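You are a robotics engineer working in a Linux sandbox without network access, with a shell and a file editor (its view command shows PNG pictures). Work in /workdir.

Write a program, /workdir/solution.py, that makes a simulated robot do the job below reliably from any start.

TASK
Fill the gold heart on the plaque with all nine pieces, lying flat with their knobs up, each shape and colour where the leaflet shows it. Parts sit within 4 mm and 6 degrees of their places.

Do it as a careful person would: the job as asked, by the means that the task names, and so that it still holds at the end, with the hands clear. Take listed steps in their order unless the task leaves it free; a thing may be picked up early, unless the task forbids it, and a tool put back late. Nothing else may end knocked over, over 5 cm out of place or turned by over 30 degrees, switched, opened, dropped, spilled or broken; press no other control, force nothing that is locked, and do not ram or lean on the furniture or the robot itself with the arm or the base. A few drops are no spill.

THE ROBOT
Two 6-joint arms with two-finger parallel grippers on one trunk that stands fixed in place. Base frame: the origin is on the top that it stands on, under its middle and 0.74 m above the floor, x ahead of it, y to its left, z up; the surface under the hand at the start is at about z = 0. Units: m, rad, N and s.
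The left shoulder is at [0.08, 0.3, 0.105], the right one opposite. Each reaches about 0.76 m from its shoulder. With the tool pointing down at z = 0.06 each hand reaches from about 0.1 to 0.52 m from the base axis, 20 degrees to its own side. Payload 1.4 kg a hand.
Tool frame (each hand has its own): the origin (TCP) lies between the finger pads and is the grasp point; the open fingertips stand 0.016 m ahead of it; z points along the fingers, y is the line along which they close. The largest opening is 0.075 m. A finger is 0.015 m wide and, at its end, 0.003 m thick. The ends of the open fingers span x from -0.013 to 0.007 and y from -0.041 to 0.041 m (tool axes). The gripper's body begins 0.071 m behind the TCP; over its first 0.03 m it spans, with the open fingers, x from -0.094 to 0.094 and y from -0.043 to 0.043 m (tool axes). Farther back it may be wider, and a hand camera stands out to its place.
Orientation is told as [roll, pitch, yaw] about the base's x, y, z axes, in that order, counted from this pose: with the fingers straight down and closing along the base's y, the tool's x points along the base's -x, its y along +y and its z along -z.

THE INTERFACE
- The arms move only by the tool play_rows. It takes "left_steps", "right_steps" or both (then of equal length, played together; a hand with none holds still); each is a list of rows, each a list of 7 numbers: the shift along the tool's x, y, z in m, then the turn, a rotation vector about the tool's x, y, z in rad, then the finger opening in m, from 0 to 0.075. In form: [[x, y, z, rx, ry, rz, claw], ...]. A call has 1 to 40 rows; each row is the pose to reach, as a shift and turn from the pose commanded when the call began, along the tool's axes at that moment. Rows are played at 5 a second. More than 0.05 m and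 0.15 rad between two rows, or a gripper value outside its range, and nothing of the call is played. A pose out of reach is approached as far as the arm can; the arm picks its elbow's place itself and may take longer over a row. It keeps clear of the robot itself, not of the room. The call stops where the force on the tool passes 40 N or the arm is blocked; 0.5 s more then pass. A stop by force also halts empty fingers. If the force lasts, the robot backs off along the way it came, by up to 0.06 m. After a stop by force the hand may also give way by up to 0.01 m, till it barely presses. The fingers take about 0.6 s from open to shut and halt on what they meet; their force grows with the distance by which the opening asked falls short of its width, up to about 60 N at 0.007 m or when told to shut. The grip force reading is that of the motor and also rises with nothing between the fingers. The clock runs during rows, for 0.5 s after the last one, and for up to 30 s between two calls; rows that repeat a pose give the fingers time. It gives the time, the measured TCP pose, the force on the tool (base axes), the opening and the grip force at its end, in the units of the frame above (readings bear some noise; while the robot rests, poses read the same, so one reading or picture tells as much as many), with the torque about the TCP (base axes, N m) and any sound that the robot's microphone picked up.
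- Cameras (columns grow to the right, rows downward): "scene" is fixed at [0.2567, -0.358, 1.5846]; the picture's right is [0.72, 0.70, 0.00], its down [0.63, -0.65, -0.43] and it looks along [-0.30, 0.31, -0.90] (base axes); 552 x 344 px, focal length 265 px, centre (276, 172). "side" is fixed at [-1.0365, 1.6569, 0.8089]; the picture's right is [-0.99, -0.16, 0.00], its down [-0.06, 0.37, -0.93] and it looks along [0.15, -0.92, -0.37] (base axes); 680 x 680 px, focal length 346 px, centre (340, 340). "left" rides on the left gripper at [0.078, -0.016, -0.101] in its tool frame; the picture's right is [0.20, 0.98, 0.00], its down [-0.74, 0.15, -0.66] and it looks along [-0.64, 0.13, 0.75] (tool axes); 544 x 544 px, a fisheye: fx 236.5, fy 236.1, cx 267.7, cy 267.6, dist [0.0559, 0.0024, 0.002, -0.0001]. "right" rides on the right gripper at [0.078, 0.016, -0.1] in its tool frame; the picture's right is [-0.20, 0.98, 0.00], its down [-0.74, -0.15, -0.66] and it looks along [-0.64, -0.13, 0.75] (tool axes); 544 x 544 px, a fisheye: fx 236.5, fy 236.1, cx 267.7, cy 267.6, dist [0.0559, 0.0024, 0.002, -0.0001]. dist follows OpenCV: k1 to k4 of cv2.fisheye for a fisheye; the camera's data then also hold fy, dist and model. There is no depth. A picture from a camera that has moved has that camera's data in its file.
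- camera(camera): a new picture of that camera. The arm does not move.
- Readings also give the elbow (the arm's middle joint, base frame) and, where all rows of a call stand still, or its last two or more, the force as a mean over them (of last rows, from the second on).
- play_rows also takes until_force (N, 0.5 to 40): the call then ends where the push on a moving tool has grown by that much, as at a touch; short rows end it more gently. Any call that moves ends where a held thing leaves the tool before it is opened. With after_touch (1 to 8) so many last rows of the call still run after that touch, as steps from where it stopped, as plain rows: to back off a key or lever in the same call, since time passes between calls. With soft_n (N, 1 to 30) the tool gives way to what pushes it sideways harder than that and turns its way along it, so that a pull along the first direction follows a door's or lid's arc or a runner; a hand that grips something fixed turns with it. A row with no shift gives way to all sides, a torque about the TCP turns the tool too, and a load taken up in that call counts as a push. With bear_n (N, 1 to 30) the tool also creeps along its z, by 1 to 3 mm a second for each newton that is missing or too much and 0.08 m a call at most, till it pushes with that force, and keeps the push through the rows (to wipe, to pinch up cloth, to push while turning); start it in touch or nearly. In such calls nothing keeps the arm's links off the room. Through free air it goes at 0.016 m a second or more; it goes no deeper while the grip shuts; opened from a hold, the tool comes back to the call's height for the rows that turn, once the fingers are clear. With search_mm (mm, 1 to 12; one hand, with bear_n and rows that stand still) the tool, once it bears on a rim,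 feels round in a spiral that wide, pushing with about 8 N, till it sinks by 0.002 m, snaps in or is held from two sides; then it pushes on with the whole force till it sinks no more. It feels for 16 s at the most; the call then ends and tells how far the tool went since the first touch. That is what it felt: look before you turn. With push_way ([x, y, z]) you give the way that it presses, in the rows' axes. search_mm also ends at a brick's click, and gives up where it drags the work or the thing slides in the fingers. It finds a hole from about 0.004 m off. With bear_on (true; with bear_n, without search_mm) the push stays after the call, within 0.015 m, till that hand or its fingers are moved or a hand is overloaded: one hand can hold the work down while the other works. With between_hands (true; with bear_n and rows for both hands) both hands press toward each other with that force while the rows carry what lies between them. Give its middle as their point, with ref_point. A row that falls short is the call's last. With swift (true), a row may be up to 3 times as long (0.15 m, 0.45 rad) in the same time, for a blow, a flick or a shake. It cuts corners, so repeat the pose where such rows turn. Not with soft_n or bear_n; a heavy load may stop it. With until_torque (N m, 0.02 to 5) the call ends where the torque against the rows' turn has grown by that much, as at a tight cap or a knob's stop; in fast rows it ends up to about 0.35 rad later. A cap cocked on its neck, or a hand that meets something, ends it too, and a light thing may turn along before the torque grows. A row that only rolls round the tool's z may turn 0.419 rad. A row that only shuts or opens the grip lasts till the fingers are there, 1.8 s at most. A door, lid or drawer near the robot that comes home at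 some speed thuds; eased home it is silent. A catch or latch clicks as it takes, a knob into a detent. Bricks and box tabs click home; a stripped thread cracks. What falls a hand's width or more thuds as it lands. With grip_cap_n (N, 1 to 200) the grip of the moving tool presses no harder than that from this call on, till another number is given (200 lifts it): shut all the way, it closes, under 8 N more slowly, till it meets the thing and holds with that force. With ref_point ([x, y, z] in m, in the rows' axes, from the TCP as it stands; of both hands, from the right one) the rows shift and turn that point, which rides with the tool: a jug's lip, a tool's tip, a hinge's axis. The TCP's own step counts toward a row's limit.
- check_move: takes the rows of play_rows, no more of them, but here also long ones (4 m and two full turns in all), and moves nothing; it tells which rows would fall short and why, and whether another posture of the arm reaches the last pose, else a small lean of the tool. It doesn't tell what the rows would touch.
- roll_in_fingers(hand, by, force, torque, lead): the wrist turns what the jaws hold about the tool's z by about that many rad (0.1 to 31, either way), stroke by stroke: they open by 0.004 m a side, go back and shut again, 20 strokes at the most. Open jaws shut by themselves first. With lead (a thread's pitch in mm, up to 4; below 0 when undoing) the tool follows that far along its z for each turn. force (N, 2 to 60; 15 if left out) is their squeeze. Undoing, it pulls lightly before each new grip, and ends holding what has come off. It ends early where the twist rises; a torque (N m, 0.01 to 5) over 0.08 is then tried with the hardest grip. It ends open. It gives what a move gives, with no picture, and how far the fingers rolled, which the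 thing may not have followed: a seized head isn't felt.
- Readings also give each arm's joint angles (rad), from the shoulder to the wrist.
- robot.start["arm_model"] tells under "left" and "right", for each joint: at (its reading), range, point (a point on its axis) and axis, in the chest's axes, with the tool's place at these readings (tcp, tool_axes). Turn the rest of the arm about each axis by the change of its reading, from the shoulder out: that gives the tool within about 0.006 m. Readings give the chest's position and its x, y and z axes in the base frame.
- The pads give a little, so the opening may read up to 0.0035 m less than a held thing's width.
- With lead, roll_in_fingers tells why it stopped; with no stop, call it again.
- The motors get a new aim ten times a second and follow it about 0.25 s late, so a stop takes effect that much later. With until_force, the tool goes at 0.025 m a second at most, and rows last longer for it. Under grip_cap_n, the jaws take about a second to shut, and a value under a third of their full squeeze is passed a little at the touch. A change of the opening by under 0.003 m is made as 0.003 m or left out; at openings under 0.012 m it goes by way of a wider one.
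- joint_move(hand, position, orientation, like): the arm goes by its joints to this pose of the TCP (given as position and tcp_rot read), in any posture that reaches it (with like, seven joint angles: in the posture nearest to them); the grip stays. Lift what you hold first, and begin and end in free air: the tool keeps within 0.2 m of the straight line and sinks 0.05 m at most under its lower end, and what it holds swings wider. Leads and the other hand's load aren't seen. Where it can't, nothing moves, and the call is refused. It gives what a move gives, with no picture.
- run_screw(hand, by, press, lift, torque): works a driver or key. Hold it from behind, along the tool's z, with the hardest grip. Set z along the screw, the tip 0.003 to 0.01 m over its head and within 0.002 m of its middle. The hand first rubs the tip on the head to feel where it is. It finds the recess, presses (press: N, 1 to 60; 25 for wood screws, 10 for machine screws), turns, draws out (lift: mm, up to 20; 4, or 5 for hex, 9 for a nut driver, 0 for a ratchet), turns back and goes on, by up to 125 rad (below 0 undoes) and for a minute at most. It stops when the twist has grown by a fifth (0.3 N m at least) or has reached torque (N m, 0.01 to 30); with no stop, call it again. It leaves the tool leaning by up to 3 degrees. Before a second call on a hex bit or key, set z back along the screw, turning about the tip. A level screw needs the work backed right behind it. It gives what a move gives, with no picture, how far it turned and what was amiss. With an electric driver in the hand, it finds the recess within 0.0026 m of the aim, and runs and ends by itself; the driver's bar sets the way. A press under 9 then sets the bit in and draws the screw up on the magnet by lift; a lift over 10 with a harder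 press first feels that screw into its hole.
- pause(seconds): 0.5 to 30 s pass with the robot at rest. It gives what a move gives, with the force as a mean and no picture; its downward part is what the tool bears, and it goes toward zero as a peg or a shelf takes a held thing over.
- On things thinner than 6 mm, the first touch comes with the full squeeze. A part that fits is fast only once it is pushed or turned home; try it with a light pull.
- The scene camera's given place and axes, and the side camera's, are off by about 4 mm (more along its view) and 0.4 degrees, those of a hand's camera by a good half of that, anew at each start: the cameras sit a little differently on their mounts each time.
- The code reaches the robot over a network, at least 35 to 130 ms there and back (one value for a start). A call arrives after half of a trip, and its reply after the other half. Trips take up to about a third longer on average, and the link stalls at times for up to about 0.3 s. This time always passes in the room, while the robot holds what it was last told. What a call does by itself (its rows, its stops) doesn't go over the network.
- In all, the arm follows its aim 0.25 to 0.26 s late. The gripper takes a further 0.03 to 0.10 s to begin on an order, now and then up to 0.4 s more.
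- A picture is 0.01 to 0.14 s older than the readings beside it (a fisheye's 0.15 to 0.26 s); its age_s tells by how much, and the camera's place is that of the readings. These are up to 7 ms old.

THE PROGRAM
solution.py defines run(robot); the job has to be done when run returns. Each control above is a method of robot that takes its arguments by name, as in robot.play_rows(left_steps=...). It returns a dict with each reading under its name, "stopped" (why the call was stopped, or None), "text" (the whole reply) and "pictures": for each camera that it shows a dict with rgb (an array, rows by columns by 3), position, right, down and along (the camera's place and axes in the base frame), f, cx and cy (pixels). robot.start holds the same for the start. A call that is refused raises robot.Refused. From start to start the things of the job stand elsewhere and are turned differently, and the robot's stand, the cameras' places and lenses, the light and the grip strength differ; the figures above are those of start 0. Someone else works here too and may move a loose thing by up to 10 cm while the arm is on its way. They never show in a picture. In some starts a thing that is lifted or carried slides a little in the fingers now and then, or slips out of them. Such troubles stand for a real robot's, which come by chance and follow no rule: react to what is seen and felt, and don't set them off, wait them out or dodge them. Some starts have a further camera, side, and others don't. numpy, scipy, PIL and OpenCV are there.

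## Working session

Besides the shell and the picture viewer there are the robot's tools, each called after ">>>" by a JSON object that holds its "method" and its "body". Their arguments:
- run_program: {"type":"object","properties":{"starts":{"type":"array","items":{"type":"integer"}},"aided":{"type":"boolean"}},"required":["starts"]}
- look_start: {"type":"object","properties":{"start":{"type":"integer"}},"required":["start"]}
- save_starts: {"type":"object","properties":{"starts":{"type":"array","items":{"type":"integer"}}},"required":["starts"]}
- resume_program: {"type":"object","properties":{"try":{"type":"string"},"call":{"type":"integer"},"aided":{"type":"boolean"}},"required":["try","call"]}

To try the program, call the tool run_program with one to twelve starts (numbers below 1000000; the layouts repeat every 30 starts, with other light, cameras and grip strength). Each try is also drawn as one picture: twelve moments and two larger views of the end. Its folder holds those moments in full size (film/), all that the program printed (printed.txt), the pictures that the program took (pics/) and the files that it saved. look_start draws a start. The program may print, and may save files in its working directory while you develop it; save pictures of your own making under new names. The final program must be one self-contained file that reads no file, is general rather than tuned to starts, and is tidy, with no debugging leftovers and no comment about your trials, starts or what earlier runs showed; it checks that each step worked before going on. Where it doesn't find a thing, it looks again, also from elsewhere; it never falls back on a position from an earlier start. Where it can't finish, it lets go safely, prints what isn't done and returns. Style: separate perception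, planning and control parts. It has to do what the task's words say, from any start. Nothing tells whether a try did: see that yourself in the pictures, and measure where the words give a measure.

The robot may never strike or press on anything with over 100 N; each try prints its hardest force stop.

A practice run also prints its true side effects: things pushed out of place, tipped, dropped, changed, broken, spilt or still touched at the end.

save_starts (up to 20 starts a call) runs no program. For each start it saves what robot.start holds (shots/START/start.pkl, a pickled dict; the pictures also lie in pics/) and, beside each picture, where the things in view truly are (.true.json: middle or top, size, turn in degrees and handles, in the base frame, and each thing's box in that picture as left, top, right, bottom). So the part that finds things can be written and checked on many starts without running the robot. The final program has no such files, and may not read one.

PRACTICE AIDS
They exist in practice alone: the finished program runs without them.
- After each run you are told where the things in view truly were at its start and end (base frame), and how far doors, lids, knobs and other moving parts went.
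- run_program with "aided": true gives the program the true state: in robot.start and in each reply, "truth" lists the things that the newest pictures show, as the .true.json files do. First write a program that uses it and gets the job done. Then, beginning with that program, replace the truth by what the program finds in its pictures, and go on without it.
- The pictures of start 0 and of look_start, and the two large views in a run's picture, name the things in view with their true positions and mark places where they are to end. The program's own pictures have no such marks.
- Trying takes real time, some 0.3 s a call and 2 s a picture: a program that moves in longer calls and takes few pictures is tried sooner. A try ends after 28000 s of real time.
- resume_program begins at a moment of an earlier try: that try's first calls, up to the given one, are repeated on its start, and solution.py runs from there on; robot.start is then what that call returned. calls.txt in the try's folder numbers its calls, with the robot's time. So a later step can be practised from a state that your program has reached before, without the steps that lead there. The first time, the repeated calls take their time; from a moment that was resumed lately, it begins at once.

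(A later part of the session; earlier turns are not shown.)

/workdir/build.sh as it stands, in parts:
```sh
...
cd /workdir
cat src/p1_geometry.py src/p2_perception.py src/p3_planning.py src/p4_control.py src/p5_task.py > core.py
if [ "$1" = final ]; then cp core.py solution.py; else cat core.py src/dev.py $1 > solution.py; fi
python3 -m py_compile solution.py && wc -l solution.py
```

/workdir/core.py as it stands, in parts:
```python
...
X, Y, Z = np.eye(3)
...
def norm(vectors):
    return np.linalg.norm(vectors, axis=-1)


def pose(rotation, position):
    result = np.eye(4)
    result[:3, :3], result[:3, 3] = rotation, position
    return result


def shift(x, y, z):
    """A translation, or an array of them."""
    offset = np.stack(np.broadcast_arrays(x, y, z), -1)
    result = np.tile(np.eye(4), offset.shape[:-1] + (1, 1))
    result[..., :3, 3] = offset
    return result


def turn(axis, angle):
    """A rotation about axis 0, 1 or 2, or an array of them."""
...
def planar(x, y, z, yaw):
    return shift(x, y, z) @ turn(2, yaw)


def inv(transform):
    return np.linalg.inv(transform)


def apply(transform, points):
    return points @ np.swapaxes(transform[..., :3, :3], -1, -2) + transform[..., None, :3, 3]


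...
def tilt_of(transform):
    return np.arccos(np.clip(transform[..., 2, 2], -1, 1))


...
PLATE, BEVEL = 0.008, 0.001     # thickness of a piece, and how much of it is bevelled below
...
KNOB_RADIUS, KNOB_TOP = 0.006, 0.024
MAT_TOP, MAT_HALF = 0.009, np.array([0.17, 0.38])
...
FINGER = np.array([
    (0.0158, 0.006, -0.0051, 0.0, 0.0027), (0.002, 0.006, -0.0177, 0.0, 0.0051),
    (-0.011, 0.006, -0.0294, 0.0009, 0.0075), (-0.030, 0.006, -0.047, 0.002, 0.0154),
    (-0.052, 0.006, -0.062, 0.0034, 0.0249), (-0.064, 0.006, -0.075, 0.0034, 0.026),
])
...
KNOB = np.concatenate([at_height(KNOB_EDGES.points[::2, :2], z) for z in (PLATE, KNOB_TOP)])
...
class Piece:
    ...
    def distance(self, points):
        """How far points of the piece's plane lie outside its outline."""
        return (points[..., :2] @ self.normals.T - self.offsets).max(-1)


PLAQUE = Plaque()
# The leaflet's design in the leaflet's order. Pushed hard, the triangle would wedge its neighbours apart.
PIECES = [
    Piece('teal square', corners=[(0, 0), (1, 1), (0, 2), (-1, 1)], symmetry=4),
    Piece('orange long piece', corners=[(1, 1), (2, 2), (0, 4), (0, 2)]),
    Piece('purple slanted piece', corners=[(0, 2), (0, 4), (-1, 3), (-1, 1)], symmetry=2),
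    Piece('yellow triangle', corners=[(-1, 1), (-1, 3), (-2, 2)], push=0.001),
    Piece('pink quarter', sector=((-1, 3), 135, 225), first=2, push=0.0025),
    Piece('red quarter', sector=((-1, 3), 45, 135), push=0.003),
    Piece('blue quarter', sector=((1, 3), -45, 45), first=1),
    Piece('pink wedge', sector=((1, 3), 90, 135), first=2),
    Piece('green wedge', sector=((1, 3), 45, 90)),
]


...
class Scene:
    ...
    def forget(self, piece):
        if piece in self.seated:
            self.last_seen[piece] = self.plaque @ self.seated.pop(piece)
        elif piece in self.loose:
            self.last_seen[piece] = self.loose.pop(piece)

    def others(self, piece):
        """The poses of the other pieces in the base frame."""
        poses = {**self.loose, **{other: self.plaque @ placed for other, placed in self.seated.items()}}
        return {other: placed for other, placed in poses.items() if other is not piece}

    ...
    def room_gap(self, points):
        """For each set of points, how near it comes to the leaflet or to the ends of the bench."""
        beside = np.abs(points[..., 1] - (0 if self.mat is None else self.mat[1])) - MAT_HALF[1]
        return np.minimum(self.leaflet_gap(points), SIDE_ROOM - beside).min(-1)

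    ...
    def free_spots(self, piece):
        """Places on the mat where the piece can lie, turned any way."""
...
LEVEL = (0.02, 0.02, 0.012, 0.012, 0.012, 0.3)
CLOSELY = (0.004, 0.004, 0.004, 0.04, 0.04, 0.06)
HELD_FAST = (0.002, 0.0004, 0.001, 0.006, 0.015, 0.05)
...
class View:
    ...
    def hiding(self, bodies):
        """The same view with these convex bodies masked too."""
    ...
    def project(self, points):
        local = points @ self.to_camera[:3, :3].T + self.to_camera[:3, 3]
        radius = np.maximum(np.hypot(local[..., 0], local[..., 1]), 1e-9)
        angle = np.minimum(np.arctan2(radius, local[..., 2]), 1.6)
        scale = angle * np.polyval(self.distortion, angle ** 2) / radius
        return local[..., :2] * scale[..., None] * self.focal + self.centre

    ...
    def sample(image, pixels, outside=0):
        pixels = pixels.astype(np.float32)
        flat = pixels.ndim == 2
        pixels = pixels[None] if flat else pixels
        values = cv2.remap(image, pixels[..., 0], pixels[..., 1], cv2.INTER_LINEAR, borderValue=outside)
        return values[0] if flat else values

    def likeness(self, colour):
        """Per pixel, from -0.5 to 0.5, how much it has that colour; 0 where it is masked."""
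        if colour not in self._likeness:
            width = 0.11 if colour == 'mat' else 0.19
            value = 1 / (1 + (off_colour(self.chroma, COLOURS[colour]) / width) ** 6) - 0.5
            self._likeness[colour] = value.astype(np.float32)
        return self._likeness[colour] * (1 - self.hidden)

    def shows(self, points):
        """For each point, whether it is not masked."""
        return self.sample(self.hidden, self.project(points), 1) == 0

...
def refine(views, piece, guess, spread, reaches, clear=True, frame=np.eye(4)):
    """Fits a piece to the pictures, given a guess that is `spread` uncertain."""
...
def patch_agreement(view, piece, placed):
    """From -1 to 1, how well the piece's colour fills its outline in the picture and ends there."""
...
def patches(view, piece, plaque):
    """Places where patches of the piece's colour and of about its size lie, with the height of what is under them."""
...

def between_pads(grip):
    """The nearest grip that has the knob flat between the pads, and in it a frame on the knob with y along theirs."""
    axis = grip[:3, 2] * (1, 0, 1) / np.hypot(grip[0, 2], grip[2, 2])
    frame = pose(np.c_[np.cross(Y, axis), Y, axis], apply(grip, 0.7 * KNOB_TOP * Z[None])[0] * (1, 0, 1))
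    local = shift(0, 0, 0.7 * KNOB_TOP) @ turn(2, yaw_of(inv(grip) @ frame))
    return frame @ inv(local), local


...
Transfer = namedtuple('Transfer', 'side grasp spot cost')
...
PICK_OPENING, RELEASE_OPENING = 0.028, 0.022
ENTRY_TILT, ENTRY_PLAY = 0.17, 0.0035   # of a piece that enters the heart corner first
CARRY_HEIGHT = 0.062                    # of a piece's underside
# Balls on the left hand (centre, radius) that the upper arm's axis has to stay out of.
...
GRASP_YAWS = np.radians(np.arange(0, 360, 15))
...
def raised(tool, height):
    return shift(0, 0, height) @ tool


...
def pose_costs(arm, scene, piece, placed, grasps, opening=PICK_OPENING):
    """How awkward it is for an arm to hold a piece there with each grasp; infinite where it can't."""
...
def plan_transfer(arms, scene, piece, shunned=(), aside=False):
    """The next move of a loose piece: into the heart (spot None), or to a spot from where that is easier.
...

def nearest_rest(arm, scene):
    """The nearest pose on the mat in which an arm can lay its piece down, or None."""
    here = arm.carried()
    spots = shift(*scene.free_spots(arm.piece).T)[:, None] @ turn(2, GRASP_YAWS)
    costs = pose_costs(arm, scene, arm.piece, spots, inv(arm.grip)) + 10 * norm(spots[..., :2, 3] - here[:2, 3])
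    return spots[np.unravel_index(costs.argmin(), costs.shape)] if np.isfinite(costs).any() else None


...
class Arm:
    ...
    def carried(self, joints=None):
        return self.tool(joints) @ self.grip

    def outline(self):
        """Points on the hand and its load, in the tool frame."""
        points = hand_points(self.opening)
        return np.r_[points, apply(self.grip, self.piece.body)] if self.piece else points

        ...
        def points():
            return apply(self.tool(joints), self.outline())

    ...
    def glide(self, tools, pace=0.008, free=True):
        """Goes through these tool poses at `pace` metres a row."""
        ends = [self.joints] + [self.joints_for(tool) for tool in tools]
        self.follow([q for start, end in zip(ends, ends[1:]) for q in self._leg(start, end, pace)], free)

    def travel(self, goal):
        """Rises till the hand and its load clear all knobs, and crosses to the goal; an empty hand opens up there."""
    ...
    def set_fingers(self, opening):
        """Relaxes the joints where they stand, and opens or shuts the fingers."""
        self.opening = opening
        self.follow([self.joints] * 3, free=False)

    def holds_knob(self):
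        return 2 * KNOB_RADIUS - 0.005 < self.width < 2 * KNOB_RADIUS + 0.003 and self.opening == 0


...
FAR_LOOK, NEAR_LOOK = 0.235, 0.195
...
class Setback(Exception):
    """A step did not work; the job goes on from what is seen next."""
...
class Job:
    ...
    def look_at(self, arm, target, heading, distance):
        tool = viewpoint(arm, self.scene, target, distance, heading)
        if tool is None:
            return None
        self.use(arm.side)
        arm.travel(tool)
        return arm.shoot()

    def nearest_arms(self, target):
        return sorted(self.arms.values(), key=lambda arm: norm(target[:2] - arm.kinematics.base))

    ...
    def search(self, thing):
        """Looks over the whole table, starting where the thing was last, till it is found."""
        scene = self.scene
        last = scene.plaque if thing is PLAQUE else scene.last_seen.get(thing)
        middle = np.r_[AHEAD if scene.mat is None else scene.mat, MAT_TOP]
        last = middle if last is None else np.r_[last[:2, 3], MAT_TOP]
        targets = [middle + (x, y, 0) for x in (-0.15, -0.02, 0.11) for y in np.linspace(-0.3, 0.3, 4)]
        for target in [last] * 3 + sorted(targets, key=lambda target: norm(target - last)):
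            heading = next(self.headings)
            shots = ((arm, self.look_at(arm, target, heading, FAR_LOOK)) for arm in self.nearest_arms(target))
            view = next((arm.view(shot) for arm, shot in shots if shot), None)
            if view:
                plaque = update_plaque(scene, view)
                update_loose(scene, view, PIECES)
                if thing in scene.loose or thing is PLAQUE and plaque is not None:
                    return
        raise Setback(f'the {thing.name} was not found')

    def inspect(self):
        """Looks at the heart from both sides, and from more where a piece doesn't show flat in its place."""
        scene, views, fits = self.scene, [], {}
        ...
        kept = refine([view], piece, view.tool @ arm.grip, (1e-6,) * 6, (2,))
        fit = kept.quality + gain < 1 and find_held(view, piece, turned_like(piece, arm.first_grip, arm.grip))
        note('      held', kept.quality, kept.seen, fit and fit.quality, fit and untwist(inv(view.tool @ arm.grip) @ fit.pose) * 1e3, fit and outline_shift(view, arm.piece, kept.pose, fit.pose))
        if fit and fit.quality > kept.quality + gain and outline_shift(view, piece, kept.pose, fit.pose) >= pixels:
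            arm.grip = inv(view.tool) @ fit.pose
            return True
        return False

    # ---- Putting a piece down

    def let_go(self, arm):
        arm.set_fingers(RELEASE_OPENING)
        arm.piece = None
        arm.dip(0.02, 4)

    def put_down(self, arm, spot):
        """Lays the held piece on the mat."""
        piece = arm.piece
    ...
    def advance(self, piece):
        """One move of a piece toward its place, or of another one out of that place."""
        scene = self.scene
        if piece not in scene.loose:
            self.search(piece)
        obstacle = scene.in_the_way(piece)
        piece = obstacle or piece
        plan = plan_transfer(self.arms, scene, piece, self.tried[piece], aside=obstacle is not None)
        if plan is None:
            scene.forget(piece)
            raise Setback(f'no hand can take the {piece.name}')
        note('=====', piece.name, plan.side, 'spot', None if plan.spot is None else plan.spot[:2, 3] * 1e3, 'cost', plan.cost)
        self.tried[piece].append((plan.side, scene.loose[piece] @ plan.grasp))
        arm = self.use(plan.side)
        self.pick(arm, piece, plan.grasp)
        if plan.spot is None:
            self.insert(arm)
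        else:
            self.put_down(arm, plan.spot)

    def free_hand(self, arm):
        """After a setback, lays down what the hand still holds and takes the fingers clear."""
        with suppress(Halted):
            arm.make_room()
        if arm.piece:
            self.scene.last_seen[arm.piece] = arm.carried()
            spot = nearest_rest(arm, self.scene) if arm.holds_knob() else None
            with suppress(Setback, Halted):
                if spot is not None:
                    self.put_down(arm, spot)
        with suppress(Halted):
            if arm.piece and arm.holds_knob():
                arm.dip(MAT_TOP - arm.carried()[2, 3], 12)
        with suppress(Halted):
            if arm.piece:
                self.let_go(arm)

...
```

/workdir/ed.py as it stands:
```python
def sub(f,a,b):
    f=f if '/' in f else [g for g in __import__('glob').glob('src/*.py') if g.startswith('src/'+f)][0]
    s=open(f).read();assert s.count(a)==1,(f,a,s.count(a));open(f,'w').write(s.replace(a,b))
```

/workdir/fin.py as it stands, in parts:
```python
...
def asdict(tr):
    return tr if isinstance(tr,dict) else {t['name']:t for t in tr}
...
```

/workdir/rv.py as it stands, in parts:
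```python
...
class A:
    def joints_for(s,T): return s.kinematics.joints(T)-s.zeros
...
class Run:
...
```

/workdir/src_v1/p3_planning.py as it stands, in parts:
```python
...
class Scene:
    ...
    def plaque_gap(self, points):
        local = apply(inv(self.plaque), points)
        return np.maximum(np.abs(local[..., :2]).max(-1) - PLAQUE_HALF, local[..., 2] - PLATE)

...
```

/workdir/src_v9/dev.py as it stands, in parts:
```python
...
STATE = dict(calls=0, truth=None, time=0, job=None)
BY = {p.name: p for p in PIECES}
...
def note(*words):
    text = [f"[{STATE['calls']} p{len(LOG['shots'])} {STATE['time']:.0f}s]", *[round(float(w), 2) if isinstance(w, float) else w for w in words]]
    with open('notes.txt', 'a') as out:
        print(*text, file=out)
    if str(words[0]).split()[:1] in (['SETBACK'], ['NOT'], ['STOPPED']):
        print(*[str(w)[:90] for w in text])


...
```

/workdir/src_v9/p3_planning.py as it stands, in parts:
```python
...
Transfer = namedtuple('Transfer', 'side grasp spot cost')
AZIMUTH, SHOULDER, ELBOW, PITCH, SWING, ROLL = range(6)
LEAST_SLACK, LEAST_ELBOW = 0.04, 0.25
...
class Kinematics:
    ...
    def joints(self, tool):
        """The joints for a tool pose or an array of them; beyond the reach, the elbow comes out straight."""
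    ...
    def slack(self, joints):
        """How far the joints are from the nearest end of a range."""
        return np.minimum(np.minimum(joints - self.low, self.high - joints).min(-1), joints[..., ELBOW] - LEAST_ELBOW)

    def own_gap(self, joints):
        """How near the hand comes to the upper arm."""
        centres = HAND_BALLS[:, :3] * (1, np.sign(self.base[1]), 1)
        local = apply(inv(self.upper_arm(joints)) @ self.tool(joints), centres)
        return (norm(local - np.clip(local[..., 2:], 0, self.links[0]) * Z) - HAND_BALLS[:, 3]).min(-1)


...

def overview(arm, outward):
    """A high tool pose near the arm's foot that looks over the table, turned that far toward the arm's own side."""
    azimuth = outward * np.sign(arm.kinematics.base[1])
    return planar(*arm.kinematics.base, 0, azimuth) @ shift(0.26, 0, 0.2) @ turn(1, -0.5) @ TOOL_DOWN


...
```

```bash
cd /workdir && rm -rf src_v10 && cp -r src src_v10 && python3 - <<'E'
from ed import sub
sub('p1', '''        return (points[..., :2] @ self.normals.T - self.offsets).max(-1)
''', '''        return (points[..., :2] @ self.normals.T - self.offsets).max(-1)

    def reach(self, way):
        """How far it is from the knob's axis to the outline in that direction."""
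        return 1 / (self.normals @ (np.cos(way), np.sin(way)) / self.offsets).max()

    def stood(self, way, angle):
        """Its pose on level ground, turned over its side in that direction by that angle."""
        turned = turn(1, angle) @ turn(2, -way)
        return shift(0, 0, -apply(turned, self.body)[:, 2].min()) @ turned

    def overturned(self):
        """The poses on level ground in which it rests on its knob and one of its sides."""
        ways = np.unique(np.round(np.arctan2(*self.normals.T[::-1]) * 12 / np.pi)) * np.pi / 12
        sides = (self.outline @ (np.cos(ways), np.sin(ways))).max(0)
        return np.array([self.stood(*rest) for rest in zip(ways, np.arctan2(KNOB_TOP - PLATE, KNOB_RADIUS - sides))])
''')
sub('p2', '''def between_pads(grip):
''', '''def find_overturned(view, scene, piece):
    """The fit of a piece that rests on its knob and one side, or None."""
    def bare(placed):
        return (view.sample(view.likeness(piece.colour), view.project(apply(placed, KNOB * (1, 1, 0)))) > 0).all()

    view = view.hiding(apply(theirs, other.body) for other, theirs in scene.others(piece).items()
                       if other.colour == piece.colour)
    rests = (turn(2, np.arange(36) * np.pi / 18)[:, None] @ piece.overturned()).reshape(-1, 4, 4)
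    middles, fits = apply(rests, PLATE / 2 * Z[None])[:, 0], []
    for spot in patches(view, piece, scene.plaque):
        sight = view.camera[:3, 3] - spot[:3, 3] - PLATE * Z
        offsets = (middles[:, 2:] - PLATE) * sight / sight[2] - middles + PLATE * Z
        guesses = sorted(spot @ shift(*offsets.T) @ rests, key=lambda guess: -patch_agreement(view, piece, guess))
        fits += [refine([view], piece, guess, RESTING, (7, 5, 3, 2), frame=pose(guess[:3, :3].T, 0))
                 for guess in guesses[:12]]
    fits = [fit for fit in fits if fit.quality > 0.7 and fit.seen > 0.55 and bare(fit.pose)]
    return max(fits, key=lambda fit: fit.quality * patch_agreement(view, piece, fit.pose), default=None)


def between_pads(grip):
''')
sub('p2', "CLOSELY = ", "RESTING = (0.02, 0.02, 0.001, 0.015, 0.015, 0.3)\nCLOSELY = ")
sub('p3', '''def nearest_rest(arm, scene):
    """The nearest pose on the mat in which an arm can lay its piece down, or None."""
    here = arm.carried()
    spots = shift(*scene.free_spots(arm.piece).T)[:, None] @ turn(2, GRASP_YAWS)
    costs = pose_costs(arm, scene, arm.piece, spots, inv(arm.grip)) + 10 * norm(spots[..., :2, 3] - here[:2, 3])
    return spots[np.unravel_index(costs.argmin(), costs.shape)] if np.isfinite(costs).any() else None
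''', '''def nearest_rest(arm, scene, piece, here, grasp, attitude=np.eye(4)):
    """The nearest pose on the mat, turned any way, to which an arm can bring a piece with that grasp; or None."""
    spots = shift(*scene.free_spots(piece).T)[:, None] @ turn(2, GRASP_YAWS) @ attitude
    costs = pose_costs(arm, scene, piece, spots, grasp) + 10 * norm(spots[..., :2, 3] - here[:2, 3])
    return spots[np.unravel_index(costs.argmin(), costs.shape)] if np.isfinite(costs).any() else None


def plan_turning(arm, scene, piece, start):
    """A pinch on the faces of an overturned piece, and a pose from which it then sinks on its bottom; or None."""
    pinches = shift(PINCH_DISTANCE, 0, PLATE / 2) @ turn(1, -np.pi / 2) @ turn(2, np.array([-1, 1]) * np.pi / 2)
    grasps = turn(2, GRASP_YAWS)[:, None] @ pinches
    overlaps = np.array([[piece.reach(way) + FINGER[0, 0] - PINCH_DISTANCE] for way in GRASP_YAWS])
    costs = pose_costs(arm, scene, piece, start, grasps, PINCH_OPENING) + np.where(overlaps > 0.006, 0.05 / overlaps, np.inf)
    index = np.unravel_index(costs.argmin(), costs.shape)
    spot = nearest_rest(arm, scene, piece, start, grasps[index], piece.stood(GRASP_YAWS[index[0]], -RIGHTED_TILT))
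    return Transfer(arm.side, grasps[index], spot, costs[index]) if spot is not None and costs.min() < np.inf else None
''')
sub('p3', "CARRY_HEIGHT = ", """PINCH_OPENING, PINCH_DISTANCE = 0.032, 0.026    # for a piece that lies knob down: from its knob's axis to the tool
RIGHTED_TILT = 0.85                     # at which that piece is let go
CARRY_HEIGHT = """)
sub('p5', "nearest_rest(arm, self.scene) if arm.holds_knob() else None", "nearest_rest(arm, self.scene, arm.piece, arm.carried(), inv(arm.grip)) if arm.holds_knob() else None")
sub('p5', '''                if thing in scene.loose or thing is PLAQUE and plaque is not None:
                    return
''', '''                if thing in scene.loose or thing is PLAQUE and plaque is not None:
                    return
                if thing is not PLAQUE and (fit := find_overturned(view, scene, thing)):
                    scene.loose[thing] = fit.pose
                    return
''')
sub('p5', '''    # ---- Putting a piece down
''', '''    def turn_over(self, piece):
        """Pinches a piece that lies knob down by its raised part, and lets it sink on its bottom."""
        scene, target = self.scene, self.scene.loose[piece][:3, 3]
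        scene.forget(piece)
        for arm in self.nearest_arms(target):
            shot = self.look_at(arm, target, next(self.headings), NEAR_LOOK)
            fit = shot and find_overturned(arm.view(shot), scene, piece)
            plan = fit and plan_turning(arm, scene, piece, fit.pose)
            note('TURN', piece.name, arm.side, fit and fit.quality, fit and fit.pose[:3, 2:].T.ravel() * 1e3, plan and plan.cost)
            if plan:
                break
        else:
            raise Setback(f'no hand can turn the {piece.name} over')
        start, end, back = fit.pose @ plan.grasp, plan.spot @ plan.grasp, shift(0, 0, -0.03)
        arm.travel(raised(start @ back, 0.05))
        arm.opening = PINCH_OPENING
        arm.glide([start @ back, start], 0.005, free=False)
        arm.set_fingers(0.0)
        note('pinched', arm.width * 1e3)
        if not PLATE / 2 < arm.width < PLATE + 0.002:
            raise Setback(f'the fingers did not shut on the {piece.name}')
        arm.piece, arm.grip = piece, inv(plan.grasp)
        arm.travel(raised(end, 0.03))
        arm.glide([end], 0.005, free=False)
        arm.set_fingers(RELEASE_OPENING)
        arm.piece, scene.last_seen[piece] = None, plan.spot
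        arm.glide([end @ back], 0.005, free=False)

    # ---- Putting a piece down
''')
sub('p5', '''        plan = plan_transfer(self.arms''', '''        if tilt_of(scene.loose[piece]) > np.pi / 2:
            self.turn_over(piece)
            return
        plan = plan_transfer(self.arms''')
sub('src/dev.py', "['SETBACK'], ", "['SETBACK'], ['TURN'], ")
E
./build.sh; cat > t_over.py <<'E'
from rv import *
import fin,time
for name,p in (('018_start10',BY['pq']),('018_start25',BY['bq'])):
    r=Run(name);out=[];t0=time.time();n=0
    for i,h in enumerate(r.shots[:100]):
        t=fin.asdict(h['truth']).get(p.name+' piece')
        if t and t.get('tilt',0)>100:
            v=r.view(i);P=np.array([t['centre']]);d=norm(P[0]-v.camera[:3,3])
            if not v.shows(P)[0] or d>0.33: continue
            sc=r.scene(i);f=find_overturned(v,sc,p);n+=1
            if f:
                pl=[plan_turning(a,sc,p,f.pose) for a in r.arms.values()]
                print(i,h['side'][0],round(d,2),round(f.quality,2),f.pose[:3,3]*1e3,'tilt',np.degrees(tilt_of(f.pose)).round(),'way',np.degrees(np.arctan2(f.pose[1,2],f.pose[0,2])).round(),[x and round(float(x.cost),1) for x in pl])
            else: print(i,round(d,2),None)
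    print(name,t,(time.time()-t0)/n)
E
python3 t_over.py | cut -c1-150
```

```text
1851 solution.py
60 l 0.22 0.79 [303.5 225.7  29.3] tilt 132.0 way -57.0 [None, 10.4]
61 l 0.23 1.0 [307.4 217.5  29.8] tilt 130.0 way 86.0 [5.8, None]
62 l 0.21 0.73 [307.4 217.9  29.5] tilt 131.0 way 80.0 [6.3, None]
63 l 0.22 1.0 [308.5 218.1  30.6] tilt 131.0 way 87.0 [5.9, None]
64 l 0.28 0.73 [304.4 215.8  29.6] tilt 130.0 way 86.0 [5.8, None]
66 0.24 None
67 0.25 None
68 l 0.27 0.71 [320.6 217.1  29.4] tilt 132.0 way 78.0 [7.7, None]
79 l 0.21 0.74 [303.1 225.8  29.4] tilt 132.0 way -58.0 [None, 10.1]
80 l 0.22 0.98 [307.3 217.6  29.7] tilt 130.0 way 87.0 [5.8, None]
81 l 0.21 0.72 [306.8 217.8  29.6] tilt 131.0 way 80.0 [6.4, None]
82 l 0.22 1.0 [308.4 218.   30.5] tilt 131.0 way 87.0 [5.9, None]
83 l 0.27 0.73 [304.9 216.   29.2] tilt 130.0 way 86.0 [5.8, None]
85 0.24 None
86 0.25 None
87 0.27 None
99 l 0.21 1.0 [306.4 218.   30.7] tilt 130.0 way 86.0 [5.9, None]
018_start10 {'name': 'pink quarter piece', 'centre': [0.296, 0.23, 0.024], 'size': [0.047, 0.067, 0.024], 'yaw': 92.0, 'tilt': 131, 'foot_top_z': [-0.
77 l 0.24 0.96 [479.5 128.1  28.2] tilt 129.0 way -9.0 [None, None]
78 l 0.23 1.0 [478.4 128.6  29.6] tilt 129.0 way -8.0 [None, None]
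79 l 0.23 1.0 [479.  125.5  29.6] tilt 129.0 way -8.0 [None, None]
80 l 0.24 0.99 [479.8 128.2  28.5] tilt 129.0 way -8.0 [None, None]
82 r 0.3 0.9 [476.7 124.3  29. ] tilt 130.0 way -6.0 [None, None]
97 l 0.24 1.0 [479.2 127.5  28.4] tilt 129.0 way -9.0 [None, None]
98 l 0.23 1.0 [478.5 128.6  29.4] tilt 129.0 way -8.0 [None, None]
99 l 0.23 0.99 [479.3 125.4  28.7] tilt 129.0 way -8.0 [None, None]
018_start25 {'name': 'blue quarter piece', 'centre': [0.483, 0.131, 0.024], 'size': [0.047, 0.067, 0.024], 'yaw': 169.0, 'tilt': 131, 'foot_top_z': [-
```

```bash
cd /workdir && python3 - <<'E'
from ed import sub
s=open('src/p3_planning.py').read()
a=s.index('def plan_turning');b=s.index('def overview')
s=s[:a]+'''def plan_turning(arm, scene, piece, start):
    """How to pinch an overturned piece by its faces, and a pose from which it then sinks on its bottom; or None.

    Where the hand can't lie along the slope it comes in askew, and the piece turns as the fingers shut.
    """
    ways, askew = GRASP_YAWS[:, None, None], PINCH_SKEWS[:, None]
    tips = turn(2, ways) @ shift(PINCH_RADIUS, 0, PLATE / 2) @ turn(1, -np.pi / 2) @ turn(2, np.radians([-90, 90]))
    to_tool = shift(0, 0, -FINGER[0, 0])
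    overlaps = np.vectorize(piece.reach)(ways) - PINCH_RADIUS
    costs = pose_costs(arm, scene, piece, start, tips @ turn(0, askew) @ to_tool, PINCH_OPENING)
    costs += 60 * askew ** 2 + np.where(overlaps > 0.006, 0.1 / overlaps, np.inf)
    way, skew, finger = np.unravel_index(costs.argmin(), costs.shape)
    entry, grasp = (tips[way, 0, finger] @ turn(0, angle) @ to_tool for angle in (PINCH_SKEWS[skew], 0))
    spot = nearest_rest(arm, scene, piece, start, grasp, piece.stood(GRASP_YAWS[way], -RIGHTED_TILT))
    return Turning(entry, grasp, spot) if spot is not None and np.isfinite(costs.min()) else None


'''+s[b:]
open('src/p3_planning.py','w').write(s)
sub('p3', "PINCH_OPENING, PINCH_DISTANCE = 0.032, 0.026    # for a piece that lies knob down: from its knob's axis to the tool\n", "PINCH_OPENING, PINCH_RADIUS = 0.036, 0.010  # for a piece that lies knob down; from its knob's axis to the fingertips\nPINCH_SKEWS = np.linspace(-0.75, 0.75, 11)\n")
sub('p3', "AZIMUTH, SHOULDER", "Turning = namedtuple('Turning', 'entry grasp spot')\nAZIMUTH, SHOULDER")
sub('p2', "fit.quality > 0.7 and fit.seen > 0.55 and bare", "fit.quality > 0.85 and fit.seen > 0.55 and bare")
sub('p5', "fit.pose @ plan.grasp, plan.spot", "fit.pose @ plan.entry, plan.spot")
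sub('p5', "plan and plan.cost)", "plan and tilt_of(inv(plan.grasp) @ plan.entry))")
E
./build.sh; cat > q.py <<'E'
from rv import *
r=Run('023_start140');rng=np.random.default_rng(0);res=[]
for n in range(120):
    p=PIECES[n%9];sc=r.scene(13)
    for o in PIECES[:n%9+1]: sc.loose.pop(o,None)
    for o in PIECES[:n%9]: sc.seated[o]=o.slot
    S=sc.free_spots(p);S=S[sc.plaque_gap(S)<0.12];O=p.overturned()
    T=planar(*S[rng.integers(len(S))],rng.uniform(0,7))@O[rng.integers(len(O))]
    pl=[plan_turning(a,sc,p,T) for a in r.arms.values()]
    res.append(min([tilt_of(inv(x.grasp)@x.entry) for x in pl if x],default=9))
print(np.unique(np.round(np.array(res)*100),return_counts=True))
E
python3 q.py; cat > src/x_flip.py <<'E'


FLIPPED = set()
_pick = Job.pick


def pick2(self, arm, piece, grasp):
    _pick(self, arm, piece, grasp)
    rng = STATE.setdefault('rng', np.random.default_rng(int(abs(arm.joints.sum()) * 1e6)))
    if piece in FLIPPED or rng.random() > 0.6:
        return
    FLIPPED.add(piece)
    scene, best = self.scene, None
    spots = scene.free_spots(piece)
    spots = spots[(np.abs(spots[:, :2] - scene.mat) < MAT_HALF - 0.07).all(1) & (scene.plaque_gap(spots) > 0.05)]
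    for _ in range(4000 if len(spots) else 0):
        spot = spots[rng.integers(len(spots))]
        placed = planar(*spot[:2], rng.uniform(0.06, 0.15), rng.uniform(0, 7)) @ turn(1, rng.uniform(1.7, 2.3)) @ turn(2, rng.uniform(0, 7))
        tool = placed @ inv(arm.grip)
        q, points = arm.joints_for(tool), apply(tool, arm.outline())
        if arm.kinematics.slack(q) > 0.1 and points[:, 2].min() > 0.055 and arm.kinematics.own_gap(q) > 0.04 and scene.room_gap(points) > 0.03:
            if best is None or placed[2, 3] < best[2, 3]:
                best = placed
    if best is None:
        return
    home = raised(arm.tool(), 0.05)
    arm.glide([home, raised(best @ inv(arm.grip), 0.04), best @ inv(arm.grip)], 0.025)
    note('STOPPED inject', piece.name, best[:3, 3] * 1e3, np.degrees(tilt_of(best)))
    arm.set_fingers(0.07)
    arm.piece, scene.last_seen[piece] = None, best
    arm.glide([raised(arm.tool(), 0.04), raised(home, 0.03)], 0.025)
    raise Setback('injected flip')


Job.pick = pick2
E
./build.sh src/x_flip.py
```

```text
1859 solution.py
(array([  0.,  15.,  30.,  45.,  60.,  75., 900.]), array([47, 50, 10,  9,  2,  1,  1]))
1894 solution.py
```

```bash
cd /workdir && ls && wc -l src/*.py && cat build.sh && cat src/x_flip.py
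```

```text
__pycache__
an.py
an2.pkl
an2.py
an3.py
an4.py
armdev.py
base.py
body.py
build.sh
cal1.pkl
cal1.py
cal1_14.pkl
cal1_24.pkl
cal1_28.pkl
cal2.py
cal3.py
cdata.pkl
cdata.py
chk.py
col.py
core.py
core_old.py
ed.py
fin.py
fing.pkl
fing.py
fing2.py
held0.pkl
held1.pkl
kin.py
layouts.pkl
mont.py
pics
plot.py
q.npy
q.pkl
q.py
q.txt
q2.py
q2.txt
q_new.txt
rect.py
resume.py
runs
rv.py
selfb.pkl
shots
solution.py
solution_v5_dev.py
src
src_v1
src_v10
src_v2
src_v3
src_v4
src_v5
src_v6
src_v7
src_v8
src_v9
start0
t_held.py
t_held2.py
t_over.py
t_path.py
t_per.py
t_pick.py
t_pick2.py
t_plan.py
t_tilt.py
v
vis0.py
worst.sh
  118 src/dev.py
  374 src/p1_geometry.py
  496 src/p2_perception.py
  244 src/p3_planning.py
  194 src/p4_control.py
  433 src/p5_task.py
   19 src/x_drop.py
   35 src/x_flip.py
   25 src/x_self.py
   51 src/x_sync.py
 1989 total
#!/bin/bash
cd /workdir
cat src/p1_geometry.py src/p2_perception.py src/p3_planning.py src/p4_control.py src/p5_task.py > core.py
if [ "$1" = final ]; then cp core.py solution.py; else cat core.py src/dev.py $1 > solution.py; fi
python3 -m py_compile solution.py && wc -l solution.py


FLIPPED = set()
_pick = Job.pick


def pick2(self, arm, piece, grasp):
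    _pick(self, arm, piece, grasp)
    rng = STATE.setdefault('rng', np.random.default_rng(int(abs(arm.joints.sum()) * 1e6)))
    if piece in FLIPPED or rng.random() > 0.6:
        return
    FLIPPED.add(piece)
    scene, best = self.scene, None
    spots = scene.free_spots(piece)
    spots = spots[(np.abs(spots[:, :2] - scene.mat) < MAT_HALF - 0.07).all(1) & (scene.plaque_gap(spots) > 0.05)]
    for _ in range(4000 if len(spots) else 0):
        spot = spots[rng.integers(len(spots))]
        placed = planar(*spot[:2], rng.uniform(0.06, 0.15), rng.uniform(0, 7)) @ turn(1, rng.uniform(1.7, 2.3)) @ turn(2, rng.uniform(0, 7))
        tool = placed @ inv(arm.grip)
        q, points = arm.joints_for(tool), apply(tool, arm.outline())
        if arm.kinematics.slack(q) > 0.1 and points[:, 2].min() > 0.055 and arm.kinematics.own_gap(q) > 0.04 and scene.room_gap(points) > 0.03:
            if best is None or placed[2, 3] < best[2, 3]:
                best = placed
    if best is None:
        return
    home = raised(arm.tool(), 0.05)
    arm.glide([home, raised(best @ inv(arm.grip), 0.04), best @ inv(arm.grip)], 0.025)
    note('STOPPED inject', piece.name, best[:3, 3] * 1e3, np.degrees(tilt_of(best)))
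    arm.set_fingers(0.07)
    arm.piece, scene.last_seen[piece] = None, best
    arm.glide([raised(arm.tool(), 0.04), raised(home, 0.03)], 0.025)
    raise Setback('injected flip')


Job.pick = pick2
```

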